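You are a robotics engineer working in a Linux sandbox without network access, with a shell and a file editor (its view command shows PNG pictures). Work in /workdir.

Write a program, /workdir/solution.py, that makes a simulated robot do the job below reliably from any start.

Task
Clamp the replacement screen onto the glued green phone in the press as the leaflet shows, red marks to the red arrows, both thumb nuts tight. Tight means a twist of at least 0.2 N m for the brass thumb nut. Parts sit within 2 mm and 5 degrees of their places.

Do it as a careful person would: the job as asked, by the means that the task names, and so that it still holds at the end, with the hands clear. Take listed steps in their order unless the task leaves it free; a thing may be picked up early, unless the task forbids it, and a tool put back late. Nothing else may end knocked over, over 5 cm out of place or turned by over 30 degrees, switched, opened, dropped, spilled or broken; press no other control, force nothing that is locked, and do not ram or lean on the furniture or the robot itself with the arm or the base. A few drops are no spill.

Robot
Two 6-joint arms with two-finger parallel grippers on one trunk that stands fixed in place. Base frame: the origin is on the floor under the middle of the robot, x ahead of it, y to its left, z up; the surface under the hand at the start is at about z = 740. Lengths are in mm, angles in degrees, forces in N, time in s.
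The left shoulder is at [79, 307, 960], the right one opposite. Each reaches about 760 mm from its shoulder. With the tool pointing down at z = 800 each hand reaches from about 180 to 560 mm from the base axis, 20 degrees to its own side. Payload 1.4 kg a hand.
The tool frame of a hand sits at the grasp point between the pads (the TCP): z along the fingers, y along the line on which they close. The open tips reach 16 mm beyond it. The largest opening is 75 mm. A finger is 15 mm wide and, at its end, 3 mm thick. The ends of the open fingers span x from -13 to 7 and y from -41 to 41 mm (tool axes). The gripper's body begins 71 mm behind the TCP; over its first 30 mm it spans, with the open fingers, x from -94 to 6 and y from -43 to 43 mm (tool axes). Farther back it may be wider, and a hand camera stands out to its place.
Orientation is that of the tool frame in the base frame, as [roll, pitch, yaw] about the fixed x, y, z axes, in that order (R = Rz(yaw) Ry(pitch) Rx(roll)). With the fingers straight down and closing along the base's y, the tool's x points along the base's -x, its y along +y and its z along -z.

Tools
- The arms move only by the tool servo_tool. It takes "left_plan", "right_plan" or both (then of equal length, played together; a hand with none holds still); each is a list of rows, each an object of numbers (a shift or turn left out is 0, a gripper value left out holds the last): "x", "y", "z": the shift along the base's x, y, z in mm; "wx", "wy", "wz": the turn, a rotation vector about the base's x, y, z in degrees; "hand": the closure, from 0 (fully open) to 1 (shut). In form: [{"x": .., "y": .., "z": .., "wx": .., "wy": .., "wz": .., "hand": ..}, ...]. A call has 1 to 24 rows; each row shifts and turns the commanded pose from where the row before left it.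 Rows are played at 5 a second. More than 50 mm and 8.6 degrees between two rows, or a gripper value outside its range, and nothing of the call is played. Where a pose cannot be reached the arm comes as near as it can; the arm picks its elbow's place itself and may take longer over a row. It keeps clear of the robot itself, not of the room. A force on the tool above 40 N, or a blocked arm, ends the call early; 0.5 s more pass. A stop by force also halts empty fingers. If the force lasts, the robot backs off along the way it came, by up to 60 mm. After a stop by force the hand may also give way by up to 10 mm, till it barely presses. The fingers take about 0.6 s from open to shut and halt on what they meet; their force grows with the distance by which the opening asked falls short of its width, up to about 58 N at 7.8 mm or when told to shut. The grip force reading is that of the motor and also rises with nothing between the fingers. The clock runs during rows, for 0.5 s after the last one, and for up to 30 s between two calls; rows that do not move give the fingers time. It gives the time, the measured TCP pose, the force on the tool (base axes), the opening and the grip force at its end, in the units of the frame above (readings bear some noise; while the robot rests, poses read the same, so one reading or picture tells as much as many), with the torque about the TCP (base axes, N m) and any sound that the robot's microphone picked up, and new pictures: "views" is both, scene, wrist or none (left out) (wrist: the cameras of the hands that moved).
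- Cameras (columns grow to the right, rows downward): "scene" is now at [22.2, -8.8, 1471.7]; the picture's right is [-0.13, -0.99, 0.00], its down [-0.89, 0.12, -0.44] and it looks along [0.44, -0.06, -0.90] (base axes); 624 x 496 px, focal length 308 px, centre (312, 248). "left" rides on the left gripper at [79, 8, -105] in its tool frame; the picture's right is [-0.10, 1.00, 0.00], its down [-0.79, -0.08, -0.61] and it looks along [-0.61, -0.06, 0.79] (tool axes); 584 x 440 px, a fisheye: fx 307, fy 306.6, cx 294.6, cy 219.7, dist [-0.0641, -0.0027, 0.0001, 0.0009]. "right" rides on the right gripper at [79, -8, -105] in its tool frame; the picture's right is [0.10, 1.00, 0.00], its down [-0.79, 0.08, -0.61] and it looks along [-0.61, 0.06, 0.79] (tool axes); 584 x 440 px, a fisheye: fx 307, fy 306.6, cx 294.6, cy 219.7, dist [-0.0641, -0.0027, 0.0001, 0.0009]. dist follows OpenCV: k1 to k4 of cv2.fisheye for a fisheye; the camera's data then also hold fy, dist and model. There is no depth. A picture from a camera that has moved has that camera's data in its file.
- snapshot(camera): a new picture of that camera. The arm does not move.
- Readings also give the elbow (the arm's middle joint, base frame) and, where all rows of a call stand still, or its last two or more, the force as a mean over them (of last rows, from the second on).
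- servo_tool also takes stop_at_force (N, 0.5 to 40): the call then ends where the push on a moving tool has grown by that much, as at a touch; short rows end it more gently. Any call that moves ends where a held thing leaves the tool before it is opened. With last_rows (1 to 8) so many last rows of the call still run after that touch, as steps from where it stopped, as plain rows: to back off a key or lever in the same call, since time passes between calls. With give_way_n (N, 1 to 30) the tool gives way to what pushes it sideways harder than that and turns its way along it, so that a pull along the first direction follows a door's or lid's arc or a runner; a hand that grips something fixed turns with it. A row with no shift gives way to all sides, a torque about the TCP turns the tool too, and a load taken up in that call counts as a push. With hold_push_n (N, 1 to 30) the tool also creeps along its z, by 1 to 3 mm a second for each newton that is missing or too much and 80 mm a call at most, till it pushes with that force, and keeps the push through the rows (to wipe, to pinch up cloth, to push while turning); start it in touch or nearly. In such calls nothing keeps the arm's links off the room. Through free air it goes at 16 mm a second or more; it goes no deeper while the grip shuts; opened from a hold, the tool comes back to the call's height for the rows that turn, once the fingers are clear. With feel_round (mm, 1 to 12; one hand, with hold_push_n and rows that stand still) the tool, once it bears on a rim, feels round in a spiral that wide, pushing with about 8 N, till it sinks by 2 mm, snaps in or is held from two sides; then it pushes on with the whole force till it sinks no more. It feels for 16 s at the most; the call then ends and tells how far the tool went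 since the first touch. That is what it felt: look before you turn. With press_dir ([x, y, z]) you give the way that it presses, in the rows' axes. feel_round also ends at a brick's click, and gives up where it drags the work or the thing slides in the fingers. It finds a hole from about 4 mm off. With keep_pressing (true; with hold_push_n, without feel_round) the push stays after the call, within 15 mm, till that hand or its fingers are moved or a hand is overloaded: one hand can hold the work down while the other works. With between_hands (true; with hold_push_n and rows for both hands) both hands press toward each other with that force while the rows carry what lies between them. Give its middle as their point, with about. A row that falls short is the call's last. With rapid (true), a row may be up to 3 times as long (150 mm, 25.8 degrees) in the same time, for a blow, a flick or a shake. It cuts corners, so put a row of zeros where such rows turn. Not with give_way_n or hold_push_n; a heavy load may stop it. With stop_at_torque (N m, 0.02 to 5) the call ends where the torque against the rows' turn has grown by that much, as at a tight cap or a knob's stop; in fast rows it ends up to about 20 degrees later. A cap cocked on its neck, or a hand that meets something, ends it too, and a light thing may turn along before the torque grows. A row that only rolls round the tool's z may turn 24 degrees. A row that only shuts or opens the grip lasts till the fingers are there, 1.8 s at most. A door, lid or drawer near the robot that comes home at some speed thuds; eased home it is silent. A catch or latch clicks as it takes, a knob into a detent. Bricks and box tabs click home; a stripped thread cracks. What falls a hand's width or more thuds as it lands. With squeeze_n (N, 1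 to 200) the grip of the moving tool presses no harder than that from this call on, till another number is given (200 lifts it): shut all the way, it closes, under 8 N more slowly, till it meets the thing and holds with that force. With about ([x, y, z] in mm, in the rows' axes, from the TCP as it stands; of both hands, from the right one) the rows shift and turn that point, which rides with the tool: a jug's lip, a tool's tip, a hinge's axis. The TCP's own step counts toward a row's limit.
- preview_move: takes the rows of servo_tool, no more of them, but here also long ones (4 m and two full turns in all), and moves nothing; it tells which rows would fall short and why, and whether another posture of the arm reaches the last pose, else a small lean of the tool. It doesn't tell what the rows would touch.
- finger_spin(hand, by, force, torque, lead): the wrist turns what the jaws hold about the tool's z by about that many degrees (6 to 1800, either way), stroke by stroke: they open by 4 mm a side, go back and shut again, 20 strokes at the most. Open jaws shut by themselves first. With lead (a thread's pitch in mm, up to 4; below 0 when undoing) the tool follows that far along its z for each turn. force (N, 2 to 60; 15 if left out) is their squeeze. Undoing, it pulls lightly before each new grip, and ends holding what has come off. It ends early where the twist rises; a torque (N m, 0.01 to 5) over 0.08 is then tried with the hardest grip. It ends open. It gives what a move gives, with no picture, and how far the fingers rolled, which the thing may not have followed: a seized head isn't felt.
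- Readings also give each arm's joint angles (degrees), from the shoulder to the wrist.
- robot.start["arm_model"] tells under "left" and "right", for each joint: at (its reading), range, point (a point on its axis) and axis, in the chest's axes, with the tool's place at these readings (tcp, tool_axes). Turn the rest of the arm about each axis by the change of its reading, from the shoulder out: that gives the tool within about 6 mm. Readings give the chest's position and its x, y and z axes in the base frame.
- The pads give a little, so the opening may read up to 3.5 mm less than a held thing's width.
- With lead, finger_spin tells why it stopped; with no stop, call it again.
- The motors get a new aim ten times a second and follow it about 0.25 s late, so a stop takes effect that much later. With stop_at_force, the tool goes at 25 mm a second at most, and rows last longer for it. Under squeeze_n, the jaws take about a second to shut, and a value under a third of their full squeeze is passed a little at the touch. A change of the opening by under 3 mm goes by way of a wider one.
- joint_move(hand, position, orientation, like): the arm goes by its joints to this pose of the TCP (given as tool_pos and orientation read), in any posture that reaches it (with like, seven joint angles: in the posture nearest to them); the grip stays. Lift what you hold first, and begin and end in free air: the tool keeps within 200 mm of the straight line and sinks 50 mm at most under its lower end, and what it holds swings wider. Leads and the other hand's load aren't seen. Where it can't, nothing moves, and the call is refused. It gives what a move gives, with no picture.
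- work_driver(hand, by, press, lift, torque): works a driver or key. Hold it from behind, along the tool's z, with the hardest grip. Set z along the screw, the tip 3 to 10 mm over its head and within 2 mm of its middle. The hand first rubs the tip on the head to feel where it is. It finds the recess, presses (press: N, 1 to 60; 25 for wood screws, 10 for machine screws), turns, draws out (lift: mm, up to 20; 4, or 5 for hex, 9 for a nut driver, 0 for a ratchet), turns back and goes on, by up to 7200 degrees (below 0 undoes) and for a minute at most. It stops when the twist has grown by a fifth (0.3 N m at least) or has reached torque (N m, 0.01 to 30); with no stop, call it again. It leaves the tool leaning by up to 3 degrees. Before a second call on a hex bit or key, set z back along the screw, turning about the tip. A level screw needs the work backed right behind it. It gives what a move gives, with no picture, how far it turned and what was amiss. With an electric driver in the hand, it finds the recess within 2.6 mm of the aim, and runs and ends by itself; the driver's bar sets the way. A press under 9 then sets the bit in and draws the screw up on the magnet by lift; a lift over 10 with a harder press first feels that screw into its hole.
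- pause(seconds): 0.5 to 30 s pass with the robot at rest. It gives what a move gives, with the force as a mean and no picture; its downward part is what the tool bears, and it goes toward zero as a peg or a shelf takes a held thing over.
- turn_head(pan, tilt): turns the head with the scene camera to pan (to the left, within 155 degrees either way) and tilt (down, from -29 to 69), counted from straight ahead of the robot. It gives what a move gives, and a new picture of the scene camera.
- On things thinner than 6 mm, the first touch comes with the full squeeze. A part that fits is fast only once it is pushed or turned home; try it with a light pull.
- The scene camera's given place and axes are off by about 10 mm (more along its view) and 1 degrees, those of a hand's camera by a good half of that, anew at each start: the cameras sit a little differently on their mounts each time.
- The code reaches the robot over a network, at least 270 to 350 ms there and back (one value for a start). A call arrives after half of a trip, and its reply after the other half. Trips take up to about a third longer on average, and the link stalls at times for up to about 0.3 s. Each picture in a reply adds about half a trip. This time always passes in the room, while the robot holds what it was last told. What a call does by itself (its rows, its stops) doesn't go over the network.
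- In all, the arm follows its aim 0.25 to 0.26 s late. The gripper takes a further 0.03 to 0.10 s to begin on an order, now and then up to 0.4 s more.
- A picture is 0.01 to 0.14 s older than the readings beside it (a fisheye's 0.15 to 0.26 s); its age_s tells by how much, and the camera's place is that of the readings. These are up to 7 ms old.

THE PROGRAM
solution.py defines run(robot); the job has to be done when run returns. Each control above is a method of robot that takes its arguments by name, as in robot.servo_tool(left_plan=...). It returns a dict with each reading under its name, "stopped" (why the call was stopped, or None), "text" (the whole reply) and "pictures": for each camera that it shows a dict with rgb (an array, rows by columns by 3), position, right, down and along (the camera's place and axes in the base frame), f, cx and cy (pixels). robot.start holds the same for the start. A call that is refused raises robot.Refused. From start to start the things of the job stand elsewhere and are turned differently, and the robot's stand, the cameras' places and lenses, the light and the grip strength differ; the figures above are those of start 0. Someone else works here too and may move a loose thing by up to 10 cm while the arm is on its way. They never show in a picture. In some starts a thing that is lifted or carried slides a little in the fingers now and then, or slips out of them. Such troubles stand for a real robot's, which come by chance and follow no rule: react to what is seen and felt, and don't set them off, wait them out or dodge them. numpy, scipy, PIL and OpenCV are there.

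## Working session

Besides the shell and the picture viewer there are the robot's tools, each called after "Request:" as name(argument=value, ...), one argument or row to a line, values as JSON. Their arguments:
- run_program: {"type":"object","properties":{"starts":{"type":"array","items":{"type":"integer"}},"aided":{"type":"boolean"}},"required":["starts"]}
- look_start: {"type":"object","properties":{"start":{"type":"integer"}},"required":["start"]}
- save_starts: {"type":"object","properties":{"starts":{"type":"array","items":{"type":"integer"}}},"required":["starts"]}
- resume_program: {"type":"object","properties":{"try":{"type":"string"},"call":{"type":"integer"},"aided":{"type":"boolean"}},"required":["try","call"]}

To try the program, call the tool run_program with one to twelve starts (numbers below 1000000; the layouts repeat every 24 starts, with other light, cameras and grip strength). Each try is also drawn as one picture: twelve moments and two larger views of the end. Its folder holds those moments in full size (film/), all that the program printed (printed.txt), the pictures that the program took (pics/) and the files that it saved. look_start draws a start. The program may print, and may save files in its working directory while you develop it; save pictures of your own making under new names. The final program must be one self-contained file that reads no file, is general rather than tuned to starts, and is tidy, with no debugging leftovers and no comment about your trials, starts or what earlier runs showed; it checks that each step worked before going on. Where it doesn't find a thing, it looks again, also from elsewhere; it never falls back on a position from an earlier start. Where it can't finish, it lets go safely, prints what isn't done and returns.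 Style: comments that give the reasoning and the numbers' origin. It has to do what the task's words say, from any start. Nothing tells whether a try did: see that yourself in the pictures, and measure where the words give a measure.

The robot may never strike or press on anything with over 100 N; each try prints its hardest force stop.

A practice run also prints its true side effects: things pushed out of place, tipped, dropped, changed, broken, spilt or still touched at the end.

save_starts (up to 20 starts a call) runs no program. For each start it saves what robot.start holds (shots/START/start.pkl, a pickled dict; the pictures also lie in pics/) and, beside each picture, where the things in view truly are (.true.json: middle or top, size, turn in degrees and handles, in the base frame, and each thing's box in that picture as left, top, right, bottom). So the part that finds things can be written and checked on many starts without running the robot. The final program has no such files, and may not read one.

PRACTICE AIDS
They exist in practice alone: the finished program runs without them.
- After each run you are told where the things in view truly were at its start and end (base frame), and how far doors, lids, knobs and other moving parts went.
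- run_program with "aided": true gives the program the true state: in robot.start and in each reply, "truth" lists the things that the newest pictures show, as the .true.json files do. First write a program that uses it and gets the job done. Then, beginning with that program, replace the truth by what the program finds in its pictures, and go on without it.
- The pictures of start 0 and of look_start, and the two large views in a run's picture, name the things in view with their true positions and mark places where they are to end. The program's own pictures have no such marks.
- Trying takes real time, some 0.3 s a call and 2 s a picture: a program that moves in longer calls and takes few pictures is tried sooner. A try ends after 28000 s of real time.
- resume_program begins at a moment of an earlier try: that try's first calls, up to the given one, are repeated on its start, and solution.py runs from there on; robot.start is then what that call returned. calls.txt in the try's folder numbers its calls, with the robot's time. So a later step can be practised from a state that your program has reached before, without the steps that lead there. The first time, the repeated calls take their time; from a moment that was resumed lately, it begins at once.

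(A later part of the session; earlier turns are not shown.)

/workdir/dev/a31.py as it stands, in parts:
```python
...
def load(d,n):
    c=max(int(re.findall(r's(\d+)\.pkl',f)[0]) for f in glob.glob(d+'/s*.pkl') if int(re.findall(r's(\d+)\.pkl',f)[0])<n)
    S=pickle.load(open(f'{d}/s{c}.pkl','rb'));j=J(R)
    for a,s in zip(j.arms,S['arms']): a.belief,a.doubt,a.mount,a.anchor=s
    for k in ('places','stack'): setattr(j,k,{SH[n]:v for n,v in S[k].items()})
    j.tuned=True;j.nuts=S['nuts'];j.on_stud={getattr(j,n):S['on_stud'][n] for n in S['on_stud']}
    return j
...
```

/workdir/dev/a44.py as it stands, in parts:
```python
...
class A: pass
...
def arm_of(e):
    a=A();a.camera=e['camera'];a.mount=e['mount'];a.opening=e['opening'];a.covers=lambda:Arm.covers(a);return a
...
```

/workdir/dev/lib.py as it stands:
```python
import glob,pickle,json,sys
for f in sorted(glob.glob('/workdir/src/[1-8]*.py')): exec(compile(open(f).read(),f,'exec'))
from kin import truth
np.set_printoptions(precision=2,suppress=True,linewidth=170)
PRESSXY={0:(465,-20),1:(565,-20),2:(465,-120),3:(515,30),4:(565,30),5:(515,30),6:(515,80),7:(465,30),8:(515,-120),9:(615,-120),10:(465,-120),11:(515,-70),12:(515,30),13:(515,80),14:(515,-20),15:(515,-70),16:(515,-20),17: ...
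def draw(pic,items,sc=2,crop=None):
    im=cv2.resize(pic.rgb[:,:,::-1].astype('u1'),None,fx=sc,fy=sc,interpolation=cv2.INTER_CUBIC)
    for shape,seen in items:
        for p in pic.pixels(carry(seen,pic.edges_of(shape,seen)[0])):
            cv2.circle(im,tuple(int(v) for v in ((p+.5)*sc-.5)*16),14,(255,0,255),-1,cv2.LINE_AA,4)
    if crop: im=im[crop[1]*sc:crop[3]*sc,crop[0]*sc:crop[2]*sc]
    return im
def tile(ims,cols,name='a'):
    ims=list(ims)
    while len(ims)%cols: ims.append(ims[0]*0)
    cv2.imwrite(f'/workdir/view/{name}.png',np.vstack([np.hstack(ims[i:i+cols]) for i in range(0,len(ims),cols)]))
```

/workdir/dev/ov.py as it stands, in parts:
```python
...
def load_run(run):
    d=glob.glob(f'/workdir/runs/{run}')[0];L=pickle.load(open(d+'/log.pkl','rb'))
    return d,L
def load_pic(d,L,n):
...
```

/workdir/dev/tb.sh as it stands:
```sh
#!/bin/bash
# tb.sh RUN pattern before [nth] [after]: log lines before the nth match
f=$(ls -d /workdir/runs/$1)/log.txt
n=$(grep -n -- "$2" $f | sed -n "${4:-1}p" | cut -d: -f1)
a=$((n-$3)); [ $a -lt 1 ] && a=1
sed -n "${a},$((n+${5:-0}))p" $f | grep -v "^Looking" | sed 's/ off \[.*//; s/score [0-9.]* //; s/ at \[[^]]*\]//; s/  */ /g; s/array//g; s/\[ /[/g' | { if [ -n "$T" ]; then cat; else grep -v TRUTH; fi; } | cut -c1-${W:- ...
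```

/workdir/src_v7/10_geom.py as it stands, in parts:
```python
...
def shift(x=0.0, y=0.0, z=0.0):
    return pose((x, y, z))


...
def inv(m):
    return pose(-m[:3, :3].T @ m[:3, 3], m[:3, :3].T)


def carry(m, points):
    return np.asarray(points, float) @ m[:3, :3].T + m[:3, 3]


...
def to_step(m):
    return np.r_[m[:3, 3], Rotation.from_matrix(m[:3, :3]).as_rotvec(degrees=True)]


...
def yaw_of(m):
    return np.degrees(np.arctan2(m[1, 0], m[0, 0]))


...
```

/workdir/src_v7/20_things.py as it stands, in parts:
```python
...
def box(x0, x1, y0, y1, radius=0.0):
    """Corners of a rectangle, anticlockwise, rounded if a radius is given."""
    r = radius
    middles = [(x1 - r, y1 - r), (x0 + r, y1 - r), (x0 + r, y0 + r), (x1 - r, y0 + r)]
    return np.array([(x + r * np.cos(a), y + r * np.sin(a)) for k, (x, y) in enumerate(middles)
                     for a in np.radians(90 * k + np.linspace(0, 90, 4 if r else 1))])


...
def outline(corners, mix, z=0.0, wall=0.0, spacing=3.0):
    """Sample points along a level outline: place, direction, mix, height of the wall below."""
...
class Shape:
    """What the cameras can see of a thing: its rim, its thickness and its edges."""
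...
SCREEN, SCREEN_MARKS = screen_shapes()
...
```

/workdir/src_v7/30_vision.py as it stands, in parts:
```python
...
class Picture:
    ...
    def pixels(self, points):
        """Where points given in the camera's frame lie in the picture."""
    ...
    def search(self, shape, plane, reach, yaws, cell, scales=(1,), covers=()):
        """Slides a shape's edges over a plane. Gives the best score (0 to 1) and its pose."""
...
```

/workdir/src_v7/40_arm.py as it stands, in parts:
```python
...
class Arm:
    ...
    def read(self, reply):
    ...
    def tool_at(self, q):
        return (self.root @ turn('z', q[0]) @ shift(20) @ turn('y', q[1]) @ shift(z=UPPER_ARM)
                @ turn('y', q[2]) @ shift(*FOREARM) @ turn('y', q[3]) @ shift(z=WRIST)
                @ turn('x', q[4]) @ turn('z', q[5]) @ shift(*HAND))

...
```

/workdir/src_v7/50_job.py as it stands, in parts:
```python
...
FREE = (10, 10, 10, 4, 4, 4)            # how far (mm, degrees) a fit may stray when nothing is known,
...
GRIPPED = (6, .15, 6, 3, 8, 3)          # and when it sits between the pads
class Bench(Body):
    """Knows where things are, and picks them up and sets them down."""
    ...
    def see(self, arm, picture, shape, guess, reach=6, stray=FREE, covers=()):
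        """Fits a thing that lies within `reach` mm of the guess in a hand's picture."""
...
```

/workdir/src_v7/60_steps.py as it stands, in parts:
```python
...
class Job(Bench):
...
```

View /workdir/view/a.png

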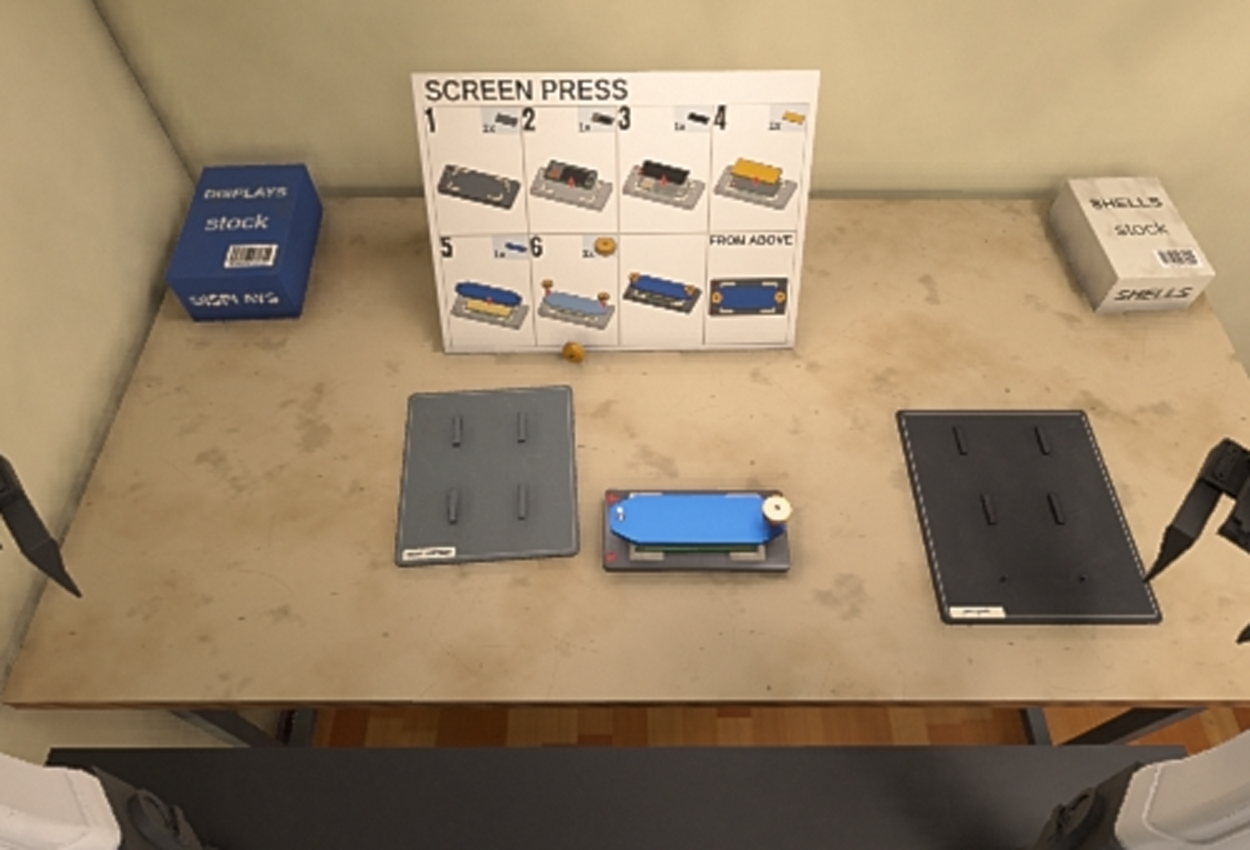

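```bash
cd /workdir && cat > dev/a45.py <<'E'
import glob,re,sys
n=0
for f in sorted(glob.glob('runs/0[34]*_start*/log.txt')+glob.glob('runs/05*_start*/log.txt')):
    L=open(f).read().split('\n')
    if not any(l.startswith('== put_nut_on') for l in L): continue
    n+=1
    for i,l in enumerate(L):
        if l.startswith('TROUBLE') and 'held thing left' in l:
            w=l.split('|')[1]
            t=[x for x in L[i:i+8] if 'TRUTH' in x]
            last=[x for x in L[:i] if x.startswith(('== pick_part','== pick_nut'))][-1]
            name='nut' if 'pick_nut' in last else last.split("'")[3]
            if name in sys.argv[1:]: print(f[5:-8],name,re.findall(r'row \d+',l),w.split()[2:4],re.findall(r'(?:%s|base) [^;]*'%name,t[-1]) if t else '')
print(n)
E
python dev/a45.py nut
```

```text
035_start2 nut ['row 13'] ['slip_nut_on', 'look'] ['nut 307,-428,753 74 t0', 'nut 585,-456,747 -159 t0']
039_start1 nut ['row 1'] ['slide_board', 'drag'] ['nut 551,54,783 -112 t0', 'nut 525,-100,783 77 t0']
039_start1 nut ['row 1'] ['slide_board', 'drag'] ['nut 551,54,783 -112 t0', 'nut 525,-100,783 77 t0']
039_start6 nut ['row 1'] ['slide_press', 'drag'] ['nut 441,125,783 -134 t0', 'nut 445,-31,783 -38 t0']
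039_start8 nut ['row 11'] ['slip_nut_on', 'look'] ['nut 302,-57,747 147 t180', 'nut 632,-384,747 -91 t0']
041_start2 nut ['row 9'] ['draw_press_near', 'clear_way'] ['nut 309,-491,753 63 t0', 'nut 585,-456,747 -159 t0', 'base 465,-120,765 -90 t0']
041_start38 nut ['row 11'] ['clear_way', 'shelve_nut'] ['nut 347,-83,747 46 t0', 'nut 347,-236,747 177 t0']
047_start58 nut ['row 20'] ['slip_nut_on', 'look'] ['nut 404,-154,789 51 t0', 'nut 641,57,754 67 t90', 'base 405,-76,765 -90 t0']
047_start62 nut ['row 11'] ['slip_nut_on', 'look'] ['nut 353,-86,747 63 t0', 'nut 340,-234,747 178 t0']
047_start62 nut ['row 4'] ['right_nut', 'hub_is_up'] ['nut 356,-92,747 52 t0', 'nut 340,-234,747 178 t0']
44
```

```bash
cd /workdir && sed -i "s/if not any(l.startswith('== put_nut_on') for l in L): continue/if not any(l.startswith('== lay') for l in L): continue/" dev/a45.py && python dev/a45.py phone screen pad plate | cut -c1-150; T=1 W=200 dev/tb.sh 047_start61 "pad has been shifted" 26 1 32 | grep -v nudge | sed 's/phone.*screen [^;]*;//; s/nut .*base/base/; s/black.*//; s/grey.*//'
```

```text
035_start0 plate ['row 17'] ['place_part', 'misfit'] ['plate 503,-158,758 -77 t10']
035_start0 plate ['row 13'] ['place_part', 'misfit'] ['plate 493,-116,764 -85 t9']
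035_start10 phone ['row 8'] ['place_part', 'misfit'] ['phone 434,142,757 -85 t0', 'base 405,-72,765 -90 t0']
035_start12 plate ['row 14'] ['place_part', 'misfit'] ['plate 397,0,754 -90 t22']
035_start4 phone ['row 19'] ['place_part', 'misfit'] ['phone 496,51,762 -101 t4']
035_start8 screen ['row 14'] ['place_part', 'misfit'] ['screen 500,49,750 -65 t10']
039_start1 pad ['row 13'] ['place_part', 'misfit'] ['pad 556,-208,748 -96 t5']
039_start12 phone ['row 15'] ['place_part', 'misfit'] ['phone 486,124,753 -53 t9']
039_start12 phone ['row 13'] ['place_part', 'misfit'] ['phone 482,123,753 -52 t9']
039_start3 phone ['row 19'] ['place_part', 'misfit'] ['phone 446,12,762 -77 t5']
039_start38 screen ['row 11'] ['place_part', 'misfit'] ['screen 551,148,747 -107 t0']
039_start38 pad ['row 14'] ['place_part', 'misfit'] ['pad 533,-277,755 -95 t6']
039_start38 plate ['row 11'] ['place_part', 'misfit'] ['plate 564,-336,757 -100 t0']
039_start38 plate ['row 12'] ['place_part', 'misfit'] ['plate 564,-337,757 -99 t0']
039_start8 screen ['row 16'] ['place_part', 'misfit'] ['screen 435,-22,777 -92 t15']
039_start8 screen ['row 10'] ['place_part', 'misfit'] ['screen 537,159,754 -126 t0']
039_start8 plate ['row 18'] ['place_part', 'misfit'] ['plate 494,-149,752 -96 t17']
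041_start1 pad ['row 13'] ['place_part', 'misfit'] ['pad 570,-336,756 -101 t0']
041_start38 screen ['row 2'] ['place_part', 'misfit'] ['screen 467,-13,760 -89 t0']
041_start8 phone ['row 20'] ['place_part', 'misfit'] ['phone 482,16,753 -85 t21']
041_start8 plate ['row 13'] ['place_part', 'misfit'] ['plate 538,-428,757 -84 t0']
046_start22 screen ['row 19'] ['place_part', 'misfit'] ['screen 506,116,747 -67 t9']
046_start53 phone ['row 15'] ['place_part', 'misfit'] ['phone 510,263,755 -114 t8']
046_start53 phone ['row 5'] ['place_part', 'misfit'] ['phone 470,7,760 -88 t2']
046_start53 phone ['row 11'] ['put_back', 'set_down'] ['phone 471,2,761 -87 t3']
046_start53 plate ['row 13'] ['place_part', 'misfit'] ['plate 555,-157,755 -86 t7']
046_start54 pad ['row 13'] ['put_back', 'set_down'] ['pad 545,-222,756 -84 t0']
047_start50 phone ['row 11'] ['place_part', 'misfit'] ['phone 445,148,757 -79 t0']
047_start50 screen ['row 4'] ['place_part', 'misfit'] ['screen 425,-75,760 -87 t0']
047_start50 screen ['row 4'] ['put_back', 'pick_part'] ['screen 425,-75,760 -87 t0']
047_start58 screen ['row 17'] ['place_part', 'misfit'] ['screen 445,57,755 -89 t1', 'base 405,-76,765 -90 t0']
047_start59 plate ['row 24'] ['place_part', 'misfit'] ['plate 548,-81,744 -85 t0']
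047_start60 screen ['row 13'] ['set_down', '_st'] ['screen 549,210,750 -87 t8']
047_start60 plate ['row 12'] ['place_part', 'misfit'] ['plate 535,-255,757 -89 t0']
76
== place_part ['right', 'pad'] call 101 t 228.7
 see#103 r pad share 0.92 hits 80 vs guess [0.87 -0.01 0.56 -0.83 0.42 -0.09]
 see#103 r press share 0.98 hits 119 vs guess [0.15 0.64 1.93 0.53 -0.03 0.02]
 see#103 r press share 0.98 hits 118 vs guess [0.24 -0.08 0.48 -0.11 -0.08 0.01]
 see#105 r pad share 0.97 hits 84 vs guess [-0.12 0.04 -0.14 0.39 -0.05 -0.08]
 see#105 r press share 1.00 hits 99 vs guess [1.72 1.58 0.89 0.26 0.14 -0.11]
 see#107 r pad share 0.97 hits 84 vs guess [0.06 0.05 -0.22 0.55 -0.35 -0.09]
 see#107 r press share 0.99 hits 114 vs guess [-0.01 -0.47 -0.17 -0.14 0.09 -0.01]
misfit [-1.56 1.73 6.38 0.95 -0.1 -0.25] [-0.89 0.83 0.29 0.35 -0.38 -0.5 ] [-2.6 -0.5 0.3] [-0.21 0.43 0.27 -0.07 -0.32 -0.54]
 see#109 r pad share 0.94 hits 82 vs guess [-0.07 0.04 -0.1 -0.07 0.02 0.01]
 see#109 r press share 0.99 hits 123 vs guess [-0.33 0.05 0.25 -0.32 0.02 0.03]
lowered [-0.3 0.25 1.71 0.66 -0.33 -0.07] 2.3229579835946197 [-1.6 -1.2 -0.3]
 TRUTH place_part  pad 446,9,766 -93 t1; plate 531,-232,757 -81 t0; base 446,8,765 -92 t0; 
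== inspect ['right', 'pad'] call 109 t 243.6
 see#111 r press share 0.99 hits 190 vs guess [-0.1 0.49 0.8 -0.17 0.05 0.03]
 see#111 r pad share 0.98 hits 93 vs guess [-1.29 1.06 0.86 -0.03 -0.29 0.04]
RESULT pad [-1.29 1.06 0.86 -0.03 -0.29 0.04]
 TRUTH inspect  pad 447,9,765 -93 t0; plate 531,-232,757 -81 t0; base 446,8,765 -92 t0; 
 TRUTH lay  pad 447,9,765 -93 t0; plate 531,-232,757 -81 t0; base 446,8,765 -92 t0; 
== lay ['plate'] call 111 t 247.3
== inspect ['right', 'pad'] call 112 t 249.3
 see#114 r press share 0.99 hits 188 vs guess [0.53 0.35 -0.11 -0.23 0.04 -0.1 ]
 see#114 r pad share 0.93 hits 99 vs guess [-2.39 1.01 0.48 -0.2 -0.91 0.1 ]
RESULT pad [-2.39 1.01 0.48 -0.2 -0.91 0.1 ]
 TRUTH inspect  pad 447,9,765 -93 t0; plate 531,-232,757 -81 t0; base 446,8,765 -92 t0; 
 TRUTH lay  pad 447,9,765 -93 t0; plate 531,-232,757 -81 t0; base 446,8,765 -92 t0; 
TROUBLE call 114 the pad has been shifted | work lay
== free_hands [] call 114 t 250.9
 TRUTH free_hands  pad 447,9,765 -93 t0; plate 531,-232,757 -81 t0; nut 374,-319,753 -137 t0; nut 342,-53,747 155 t0; 
== orient [] call 115 t 256.1
== survey [] call 115 t 256.1
 TRUTH survey  pad 447,9,765 -93 t0; plate 531,-232,757 -81 t0; nut 374,-319,753 -137 t0; nut 342,-53,747 155 t0; 
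 see#118 l press share 0.82 hits 172 vs guess [-0.88 1.73 -1.4 0.14 0.15 0.37]
 see#118 l press share 0.81 hits 171 vs guess [0.14 0.16 -0.35 0.23 0.04 -0.02]
 see#119 r press share 0.87 hits 170 vs guess [-2.35 -0.61 -3.71 -0.31 -0.37 0.05]
 see#119 r press share 0.85 hits 165 vs guess [-0.22 0.11 -0.3 0.01 -0.14 -0.05]
 TRUTH orient  pad 447,9,765 -93 t0; plate 531,-232,757 -81 t0; base 446,8,765 -92 t0; 
== lay ['pad'] call 119 t 270.6
== inspect ['right', 'pad'] call 120 t 278.4
 see#122 r press share 0.99 hits 192 vs guess [-2.7 0.51 2.7 -0.09 0.35 -0.04]
 see#122 r pad share 0.93 hits 100 vs guess [-1.06 0.97 0.56 0.13 0.15 -0.01]
RESULT pad [-1.06 0.97 0.56 0.13 0.15 -0.01]
 TRUTH inspect  pad 447,9,765 -93 t0; plate 531,-232,757 -81 t0; base 446,8,765 -92 t0; 
 TRUTH lay  pad 447,9,765 -93 t0; plate 531,-232,757 -81 t0; base 446,8,765 -92 t0; 
== lay ['plate'] call 122 t 283.2
== inspect ['right', 'pad'] call 123 t 285.3
 see#125 r press share 0.99 hits 189 vs guess [0.31 0.25 0.41 -0.06 -0.01 -0.1 ]
 see#125 r pad share 0.99 hits 94 vs guess [-1.29 1.05 0.62 -0.13 -0.05 -0.03]
RESULT pad [-1.29 1.05 0.62 -0.13 -0.05 -0.03]
 TRUTH inspect  pad 447,9,765 -93 t0; plate 531,-232,757 -81 t0; base 446,8,765 -92 t0; 
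== pick_part ['right', 'plate', <function Job.lay.<locals>.grip at 0x7f2a26c43100>] call 126 t 289.0
 see#128 r plate share 0.95 hits 136 vs guess [4.46 -13.34 -15.59 -4.44 0.39 0.28]
 see#130 r plate share 0.09 hits 12 vs guess [11.59 -5.78 -0.28 -0.46 1.78 0.65]
 TRUTH pick_part  pad 447,9,765 -93 t0; plate 531,-232,757 -81 t0; base 446
 TRUTH lay  pad 447,9,765 -93 t0; plate 531,-232,757 -81 t0; base 446,8,765
TROUBLE call 130 the plate is not where it was expected | work lay pick_part see_part see
== free_hands [] call 130 t 295.5
```

```bash
cd /workdir && head -c 400 shots/0/pics/*scene.true.json; echo; grep -n "see#12[58] \|see#130\|see#1[34][0-9] r plate" runs/047_start61/log.txt | sed 's/  */ /g' | cut -c1-260; python dev/ov.py 047_start61 1 2 - 1 128 130
```

```text
{"time_s": 0.0, "things": [{"name": "glued green phone", "centre": [439.0, 298.0, 757.0], "size": [124.0, 59.0, 7.0], "yaw": -120.0, "tilt": 0, "foot_top_z": [753.0, 760.0], "box": [147, 223, 198, 257]}, {"name": "replacement screen", "centre": [522.0, 250.0, 754.0], "size": [120.0, 55.0, 2.0], "yaw": -120.0, "tilt": 0, "foot_top_z": [753.0, 755.0], "box": [169, 198, 216, 227]}, {"name": "yellow r
172: see#125 r press score 0.00 share 0.99 hits 189 at [440.26 11.08 754.91 -0.05 0.04 -92.92] vs guess [ 0.31 0.25 0.41 -0.06 -0.01 -0.1 ] off [-0.15 0.4 -1.05 -3.59 0.62 1.5 ]
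173: see#125 r pad score 0.00 share 0.99 hits 94 at [441.16 12.53 768.3 -0.21 0.1 -92.9 ] vs guess [-1.29 1.05 0.62 -0.13 -0.05 -0.03] off [-0.15 0.44 -1.07 -3.57 0.62 1.45]
177: see#128 r plate score 0.00 share 0.95 hits 136 at [ 511.27 -234.65 745.41 -3.38 3.5 -81.67] vs guess [ 4.46 -13.34 -15.59 -4.44 0.39 0.28] off [-0.15 0.44 -1.07 -3.57 0.62 1.45]
178: see#130 r plate score 0.00 share 0.09 hits 12 at [ 507.21 -246.95 745.5 -2.47 5.3 -81.07] vs guess [11.59 -5.78 -0.28 -0.46 1.78 0.65] off [-0.15 0.44 -1.07 -3.57 0.62 1.45]
200: see#142 r plate score 0.00 share 0.95 hits 138 at [ 526.84 -230.56 758.21 0.28 0.8 -81.82] vs guess [ 3.34 -0.1 -2.79 -0.29 0.72 0.18] off [-0.15 0.46 -1.09 -3.6 0.59 1.56]
201: see#144 r plate score 0.00 share 0.96 hits 144 at [ 527.58 -228.81 760.94 0.01 -0.01 -81.68] vs guess [-2.3 -0.13 0.63 0.01 -0. 0.15] off [-0.08 0.24 -1.17 -3.6 0.85 1.64]
```

View /workdir/view/a.png

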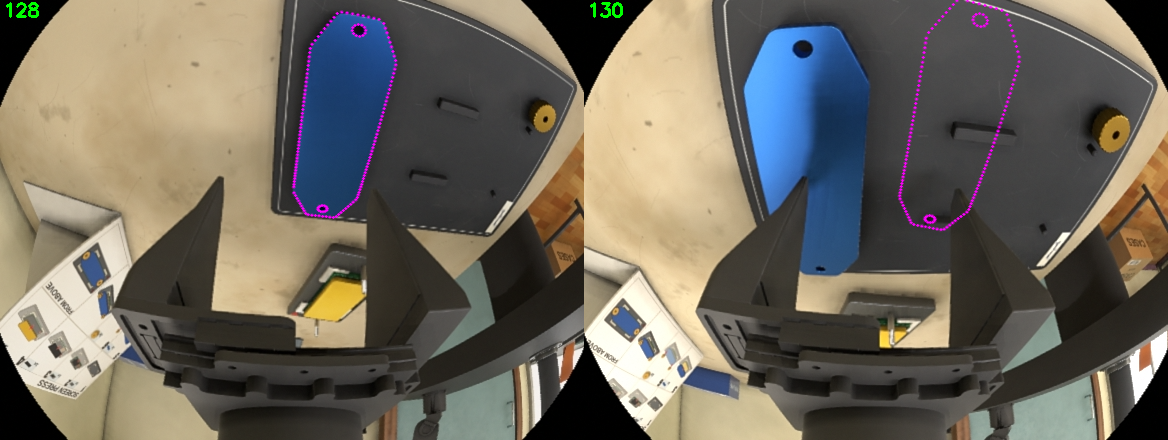

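```bash
cd /workdir && cat > dev/a46.py <<'E'
import sys;sys.path.insert(0,'dev')
from a44 import *
d,L=load_run(sys.argv[1]);r=A();r.start=pickle.load(open('shots/0/start.pkl','rb'));j=Job(r)
for n in map(int,sys.argv[2:]):
    e=[e for e in L if e['n']==n][0];a=getattr(j,e['arm']);p=load_pic(d,L,n)
    print(n,e['joints'],to_step(inv(a.tool_at(e['joints'])@a.mount)@p.camera),to_step(e['camera']@inv(e['mount']))[:3])
E
python dev/a46.py 047_start61 122 125 128 130 142 144; sed -n 124,131p runs/047_start61/calls.txt
```

```text
122 [ 37.66  61.09  45.33  70.85  -9.59 -50.2 ] [ 0.06  1.03  0.95  0.04  0.01 -0.01] [438.8    6.61 834.38]
125 [ 38.03  61.71  43.75  70.61  -9.81 -50.1 ] [0.17 1.1  0.98 0.01 0.02 0.02] [441.19  11.3  833.83]
128 [  7.52  71.01  26.45  88.54 -12.71 -92.  ] [-0.02  0.29  0.93  0.03  0.04  0.12] [ 543.9  -239.84  828.78]
130 [  7.92  58.56  54.6   66.54 -12.71 -91.81] [-1.14  6.22 -4.26  0.21 -0.37 -0.45] [ 545.2  -236.06  812.52]
142 [  6.02  58.57  45.81  80.19 -12.51 -93.51] [ 0.06  0.84  0.5   0.07 -0.01  0.09] [ 531.95 -253.24  850.21]
144 [  8.25  60.91  56.17  67.26 -12.88 -91.41] [-0.13  0.68  1.12  0.04  0.04  0.03] [ 529.33 -233.09  787.52]
124 286.9 s servo_tool
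125 287.2 s snapshot
126 289.0 s servo_tool
127 292.5 s servo_tool
128 292.8 s snapshot
129 295.5 s servo_tool
130 295.8 s snapshot
131 301.7 s servo_tool
```

```bash
cd /workdir && cat > solution.py <<'E'
def run(robot):
    print([l for l in robot.start['text'].split('\n') if not l.startswith(('left','chest','head'))])
    r=robot.snapshot(camera='right');print(list(r),r.get('right_tool_pos'),r['pictures']['right'].get('age_s'))
    for i in range(4):
        r=robot.pause(seconds=.5);print(r['right_tool_pos'],r['right_joint angles'],r['right_force'])
E
```

```text
(no output)
```

Request:
resume_program(
  try="047_start61",
  call=129,
)

```text
start 61: the program ran to its end; ended at 301 s after 5 calls; force stops 0; side effects: none; picture: runs/048_start61/film.png
truly, at the start (base frame, mm): glued green phone middle [476.0, 348.0, 757.0], turned -80.0 degrees; replacement screen middle [570.0, 364.0, 754.0], turned -80.0 degrees; yellow rubber pad middle [445.0, -248.0, 756.0], turned -81.0 degrees; blue pressure plate middle [531.0, -234.0, 757.0], turned -81.0 degrees; brass thumb nut middle [544.0, -58.0, 747.0], turned -108.0 degrees; brass thumb nut middle [342.0, -53.0, 747.0], turned 155.0 degrees; black press board middle [448.0, -247.0, 747.0], turned -81.0 degrees; grey screen board middle [521.0, 355.0, 746.0], turned -80.0 degrees
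truly, at the end (base frame, mm): glued green phone middle [446.0, 8.0, 758.0], turned -92.0 degrees; replacement screen middle [445.0, 8.0, 760.0], turned -93.0 degrees; yellow rubber pad middle [447.0, 9.0, 765.0], turned -93.0 degrees; blue pressure plate middle [532.0, -232.0, 757.0], turned -81.0 degrees; brass thumb nut middle [374.0, -319.0, 753.0], turned -137.0 degrees; brass thumb nut middle [342.0, -53.0, 747.0], turned 155.0 degrees; black press board middle [448.0, -245.0, 747.0], turned -81.0 degrees; screen press base middle [446.0, 8.0, 765.0], turned -92.0 degrees; grey screen board middle [521.0, 355.0, 746.0], turned -80.0 degrees; white stock carton middle [860.0, -450.0, 770.0], turned -87.0 degrees
['clock: 295.5', 'right_tool_pos: [553.4, -237.9, 810.6]', 'right_orientation: [-179.3, 12.6, -80.1]', 'right_force: [-4.7, -1.8, 7.2]', 'right_torque: [0.04, -0.3, 0.0]', 'right_gripper_width: 74.9', 'right_grip_force: 0.0', 'right_joint angles: [7.9, 58.7, 0.0, 54.2, 66.8, 77.3, -91.8]', 'right_elbow: [302.4, -267.2, 1094.2]', "right joints allow a turn about the tool's z of: [50.0, -20.0]"]
['stopped', 'text', 'taken', 'pictures'] None 0.216
[519.6, -241.7, 790.6] [8.0, 60.7, 0.0, 55.7, 71.6, 77.4, -91.5] [-6.2, -0.8, 0.2]
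[521.1, -240.9, 788.6] [8.1, 61.1, 0.0, 55.3, 71.4, 77.4, -91.5] [-6.5, -1.0, 1.3]
[521.2, -240.8, 788.6] [8.1, 61.1, 0.0, 55.3, 71.4, 77.4, -91.5] [-6.2, -1.5, 1.3]
[521.3, -240.7, 788.6] [8.1, 61.1, 0.0, 55.3, 71.4, 77.4, -91.5] [-6.1, -0.9, 0.1]
```

```bash
cd /workdir && cat > dev/a47.py <<'E'
import glob,re,numpy as np,sys
np.set_printoptions(precision=2,suppress=True,linewidth=170)
V=lambda l:np.array(re.findall(r'\[([^]]*)\]',l)[0].split(),float)
n=sys.argv[2];A=[]
for f in sorted(glob.glob(f'/workdir/runs/{sys.argv[1]}/log.txt')):
    L=open(f).read().split('\n');last=None
    for i,l in enumerate(L):
        if l.startswith(('misfit','lowered')): last=V(l)
        if l.startswith('RESULT'):
            if l.split()[1]==n and last is not None:
                T={k:np.array(v.split(','),float) for k,v in re.findall(r'(\w+) (-?\d+,-?\d+,\d+)',L[i+1])}
                d=T[n]-np.mean([T[k] for k in ('base','phone','screen') if k in T and k!=n and abs(T[k][1]-T[n][1])<9],0) if n in T else np.zeros(3)*np.nan
                A.append(np.r_[last[[0,1,2,3,4]],V(l)[:3],-d[1],d[0]])
                if len(sys.argv)>3: print(f.split('start')[1][:-8],last,V(l)[[0,1,2,5]],A[-1][-2:])
            last=None
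print(np.nanmean(A,0),'\n',np.nanstd(A,0))
E
python dev/a47.py '047*' pad v; python dev/a47.py '046*' pad; python dev/a47.py '04[67]*' phone 2>/dev/null;python dev/a47.py '04[67]*' plate
```

```text
49 [-0.29 -0.02  6.47  0.22 -0.07  0.01] [-0.5  -0.21  0.46 -0.08] [-1.  0.]
51 [ 0.26 -0.24  2.97  0.54  0.28 -0.01] [-1.17 -0.24  0.46 -0.1 ] [-0.33 -0.33]
54 [-0.45  0.14  4.07 -0.09  0.54  0.39] [-0.77  0.11  0.57  0.27] [-1.33  0.  ]
56 [ 0.54 -0.24  4.25  0.13  0.4  -0.12] [-0.15  0.35  0.6  -0.27] [-0.67  0.67]
57 [-0.16  0.1   0.81  0.49  0.15 -0.15] [-0.27  0.14  0.84 -0.14] [-0.  1.]
58 [ 0.3  -0.03  2.3   0.05  0.1  -0.3 ] [-0.05 -0.1   0.67 -0.23] [-0.  0.]
59 [-0.04 -1.03  0.79 -0.15  0.06 -0.3 ] [-0.57 -0.72  0.62 -0.38] [-1.   -1.33]
60 [-0.76  0.41  3.52 -0.02  0.21  0.28] [-1.01  0.38  0.75  0.19] [-1.33  0.  ]
61 [-0.3   0.25  1.71  0.66 -0.33 -0.07] [-1.29  1.06  0.86  0.04] [-1.    1.33]
62 [-0.07 -0.56  1.63 -0.27 -0.65 -0.02] [-0.44 -0.42  0.22 -0.1 ] [-1.  0.]
63 [ 0.06 -0.13  1.94 -0.49 -0.18  0.28] [-0.37 -0.2   0.44  0.19] [-0.  0.]
[-0.08 -0.12  2.77  0.1   0.05 -0.6   0.01  0.59 -0.7   0.12] 
 [0.35 0.38 1.63 0.34 0.32 0.39 0.45 0.18 0.5  0.67]
[-0.01 -0.07  4.74  0.11 -0.23 -1.14 -0.03  0.62 -1.16 -0.02] 
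 [0.41 0.24 1.5  0.4  0.42 1.1  0.57 0.1  1.03 0.68]
[-0.16 -0.16  1.35 -0.11  0.05  0.03 -0.16  0.69 -0.04  0.08] 
 [0.39 0.43 1.48 0.38 0.23 0.48 0.36 0.55 0.53 0.48]
[ 0.67 -0.55 15.11 -0.3  -0.12  0.86 -0.45  0.85  0.44 -0.3 ] 
 [0.54 0.34 2.67 0.44 0.35 0.42 0.33 0.33 0.53 0.49]
```

```bash
cd /workdir && cat > dev/a48.py <<'E'
import glob,re,numpy as np,sys
np.set_printoptions(precision=2,suppress=True,linewidth=170)
for n in ('phone','screen','pad'):
  A=[]
  for f in sorted(glob.glob(f'/workdir/runs/{sys.argv[1]}/log.txt')):
    L=[l for l in open(f) if 'TRUTH' in l or l.startswith('== place_part')]
    for a,b,c in zip(L,L[1:],L[2:]):
        if a.startswith('== place_part') and n in a and 'TRUTH inspect' in c:
            o=[]
            for l in (b,c):
                T={k:np.array(v.split(','),float) for k,v in re.findall(r'(\w+) (-?\d+,-?\d+,\d+)',l)}
                if n not in T or 'base' not in T: break
                d=T[n]-np.mean([T[k] for k in ('base','phone','screen') if k in T and k!=n and abs(T[k][1]-T[n][1])<9],0);o+=[-d[1],d[0],T[n][2]]
            else: A.append(o)
  A=np.array(A);print(n,len(A),A.mean(0),A.std(0),(A[:,3:]-A[:,:3]).std(0))
E
python dev/a48.py '047*';python dev/a48.py '046*'; python -c "
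import json;print([(t['name'],t['size']) for t in json.load(open('shots/0/pics/000_scene.true.json'))['things']])"; python dev/ov.py 047_start61 1 2 - 1 109 111
```

```text
phone 12 [  0.     0.   758.08  -0.08  -0.08 758.  ] [0.41 0.   0.28 0.28 0.28 0.  ] [0.28 0.28 0.28]
screen 12 [  0.46  -0.29 767.67   0.46  -0.08 760.08] [0.48 0.43 1.03 1.11 0.45 0.28] [1.   0.63 0.95]
pad 11 [ -0.52  -0.12 766.73  -0.7    0.12 765.  ] [0.59 0.54 1.42 0.5  0.67 0.  ] [0.39 0.47 1.42]
phone 12 [ -0.25   0.   758.08  -0.17   0.08 758.  ] [0.43 0.   0.28 0.37 0.28 0.  ] [0.28 0.28 0.28]
screen 12 [  0.33  -0.33 767.75   0.08   0.17 760.  ] [0.42 0.47 1.01 0.34 0.37 0.  ] [0.6  0.5  1.01]
pad 15 [ -1.16  -0.02 768.47  -1.16  -0.02 765.  ] [0.94 0.39 1.54 1.03 0.68 0.  ] [0.52 0.52 1.54]
[('glued green phone', [124.0, 59.0, 7.0]), ('replacement screen', [120.0, 55.0, 2.0]), ('yellow rubber pad', [118.0, 54.0, 6.0]), ('blue pressure plate', [175.0, 54.0, 8.0]), ('brass thumb nut', [27.0, 27.0, 15.0]), ('brass thumb nut', [27.0, 27.0, 15.0]), ('black press board', [220.0, 260.0, 14.0]), ('screen press base', [190.0, 92.0, 50.0]), ('grey screen board', [190.0, 220.0, 13.0])]
```

View /workdir/view/a.png

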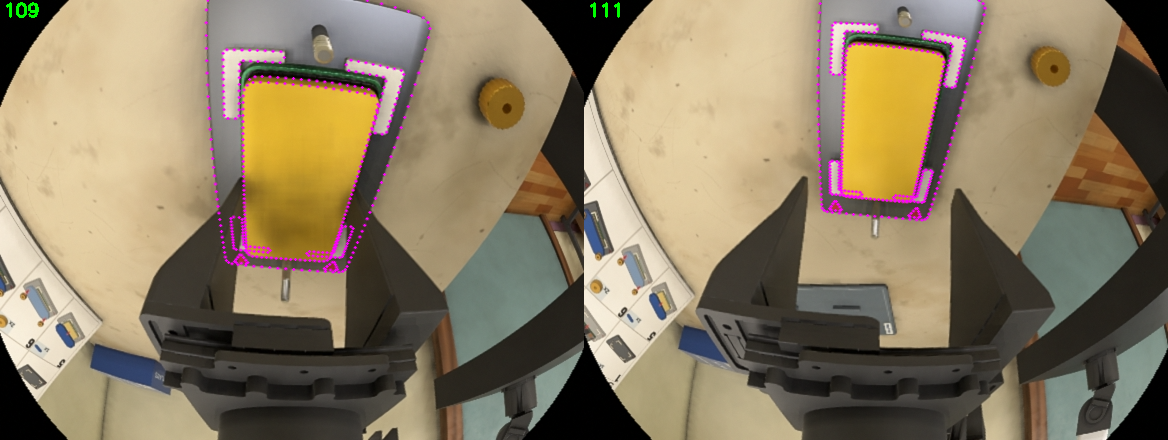

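```bash
cd /workdir && cat > dev/a49.py <<'E'
import sys;sys.path.insert(0,'/workdir/dev')
from a44 import *
import lib
B=Bench.__new__(Bench);B.stack={};B.note=lambda *a:0
data=[]
for d in sorted(glob.glob('/workdir/runs/04[67]*')):
    d,L=load_run(os.path.basename(d));P={e['n']:e for e in L if e['shape']=='press'}
    E=[e for e in L if e['shape']=='pad' and e['n'] in P]
    for a,b in zip(E,E[1:]):
        if a['opening']<62<b['opening'] and b['n']-a['n']<8: data.append([(e,load_pic(d,L,e['n']),P[e['n']]) for e in (a,b)])
print(len(data),'truth held -0.89 -0.06 z 3.2 ; after -0.97 .04 .5')
for l,w,r,z,wall in ((58.4,26.7,5,0,6),(58.9,26.7,5,0,6),(59,27,5,0,6),(59,27,5,-.4,5.2),(58.8,26.8,5,-.4,5.2),(58.6,26.6,5,-.4,5.2),(59,26.8,5,-.6,4.8)):
    rim=box(-l,l,-w,w,r);lib.PAD=S=Shape('pad',rim,6,outline(rim,'yellow',z,wall));R=[]
    for pair in data:
        o=[]
        for k,(e,p,pr) in enumerate(pair):
            f=B.see(arm_of(e),p,S,e['guess'],8 if k else 6,FREE if k else GRIPPED)
            o+=[*to_step(inv(pr['seen']@shift(z=13))@f.seen)[[0,1,2,4]],f.share]
        R.append(o+[o[5]-o[0]])
    print(l,w,z,wall,np.mean(R,0),np.std(R,0)[[7,8,10]])
E
python dev/a49.py
```

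```text
26 truth held -0.89 -0.06 z 3.2 ; after -0.97 .04 .5
58.4 26.7 0 6 [-0.45 -0.1   3.83 -0.28  0.96 -0.9  -0.01  0.61  0.03  0.97 -0.45] [0.14 0.18 0.45]
58.9 26.7 0 6 [-0.81 -0.1   3.66 -0.62  0.94 -1.22 -0.01  0.42 -0.52  0.96 -0.41] [0.12 0.32 0.66]
59 27 0 6 [-1.49 -0.14  2.7  -0.24  0.97 -2.02 -0.09 -1.11  0.06  0.97 -0.53] [0.19 0.22 0.48]
59 27 -0.4 5.2 [-1.39 -0.15  3.14 -0.22  0.98 -2.01 -0.09 -0.71  0.06  0.98 -0.62] [0.19 0.24 0.6 ]
58.8 26.8 -0.4 5.2 [-0.87 -0.11  3.82 -0.4   0.98 -1.36 -0.04  0.37 -0.16  0.98 -0.49] [0.15 0.2  0.56]
58.6 26.6 -0.4 5.2 [-0.35 -0.08  4.49 -0.57  0.97 -0.7   0.02  1.45 -0.37  0.98 -0.35] [0.13 0.11 0.39]
59 26.8 -0.6 4.8 [-1.01 -0.11  3.95 -0.53  0.97 -1.43 -0.04  0.51 -0.34  0.99 -0.42] [0.15 0.11 0.48]
```

```bash
cd /workdir && cat > dev/a50.py <<'E'
import sys;sys.path.insert(0,'/workdir/dev')
from a44 import *
def scene(f):
    j=json.load(open(f[:-3]+'json'));j['rgb']=cv2.imread(f)[:,:,::-1];return Picture(j)
if __name__=='__main__':
  ims=[]
  for run in ('047_start49','047_start50','047_start58','047_start60'):
    for f in sorted(glob.glob(f'runs/{run}/pics/*scene.png'))[1:5]:
        picture=scene(f);camera=picture.camera;plane=inv(camera)@shift(500,0,755);pattern=SCREEN
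        rough = [picture.search(pattern, plane, (280,600), (yaw - 5, yaw, yaw + 5), 2.5) for yaw in range(0, 360, 15)]
        fine = [picture.search(pattern, seen, (8, 8), range(-3, 4), 1.5, (.97, .985, 1, 1.015, 1.03)) for _, seen in sorted(rough, key=lambda hit: hit[0])[-6:]]
        print(f[5:],[(round(s,2),*(camera@m)[:2,3].round().astype(int).tolist(),round(yaw_of(camera@m))) for s,m in sorted(fine,key=lambda h:-h[0])[:4]])
        c=picture.pixels(carry(inv(camera),(450,-20,755))).astype(int)
        ims.append(draw(picture,[],3,(c[0]-65,c[1]-35,c[0]+65,c[1]+35)))
  tile(ims,4)
E
python dev/a50.py
```

```text
047_start49/pics/002_scene.png [(0.81, 586, 311, -70), (0.79, 587, 312, -68), (0.66, 586, 312, 110), (0.64, 585, 312, 112)]
047_start49/pics/113_scene.png [(0.48, 428, -3, -102), (0.47, 435, -36, 96), (0.47, 419, -34, 100), (0.47, 797, -113, 70)]
047_start49/pics/129_scene.png [(0.46, 272, -302, -179), (0.46, 308, 472, -89), (0.45, 489, 0, -73), (0.44, 309, 477, 90)]
047_start49/pics/141_scene.png [(0.62, 454, -32, -90), (0.49, 274, -317, -179), (0.49, 436, 0, -103), (0.46, 433, -68, -79)]
047_start50/pics/002_scene.png [(0.9, 543, 131, -80), (0.81, 534, 130, -82), (0.7, 543, 133, 100), (0.63, 534, 131, 98)]
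047_start50/pics/069_scene.png [(0.9, 536, 133, -80), (0.83, 528, 129, -82), (0.7, 536, 134, 100), (0.67, 527, 131, 98)]
047_start50/pics/118_scene.png [(0.63, 441, -107, -78), (0.63, 451, -86, -85), (0.58, 446, -109, 93), (0.53, 435, -136, 97)]
047_start50/pics/138_scene.png [(0.62, 443, -85, -85), (0.61, 439, -109, -81), (0.55, 422, -132, 94), (0.52, 491, -436, -101)]
047_start58/pics/002_scene.png [(0.86, 534, 156, -87), (0.75, 548, 162, -83), (0.65, 547, 163, 93), (0.63, 549, 163, 97)]
047_start58/pics/086_scene.png [(0.69, 448, 63, -90), (0.52, 479, 70, -81), (0.51, 775, -25, 73), (0.49, 448, 66, 90)]
047_start58/pics/290_scene.png [(0.54, 769, -23, 73), (0.48, 382, -25, 91), (0.46, 382, -40, -91), (0.45, 767, -24, -107)]
047_start58/pics/291_scene.png [(0.51, 771, -24, 73), (0.46, 384, -54, -92), (0.45, 772, -25, -107), (0.45, 373, -47, 85)]
047_start60/pics/002_scene.png [(0.76, 595, 281, -125), (0.75, 603, 287, -127), (0.66, 603, 287, 53), (0.66, 603, 287, 53)]
047_start60/pics/019_scene.png [(0.8, 600, 279, -126), (0.79, 591, 274, -127), (0.68, 610, 285, 55), (0.66, 601, 281, 53)]
047_start60/pics/150_scene.png [(0.77, 556, 231, -90), (0.64, 549, 226, -97), (0.62, 533, 219, 89), (0.56, 543, 222, -83)]
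047_start60/pics/273_scene.png [(0.5, 537, -264, -91), (0.48, 465, 87, 179), (0.47, 545, -256, 90), (0.42, 439, 47, -107)]
```

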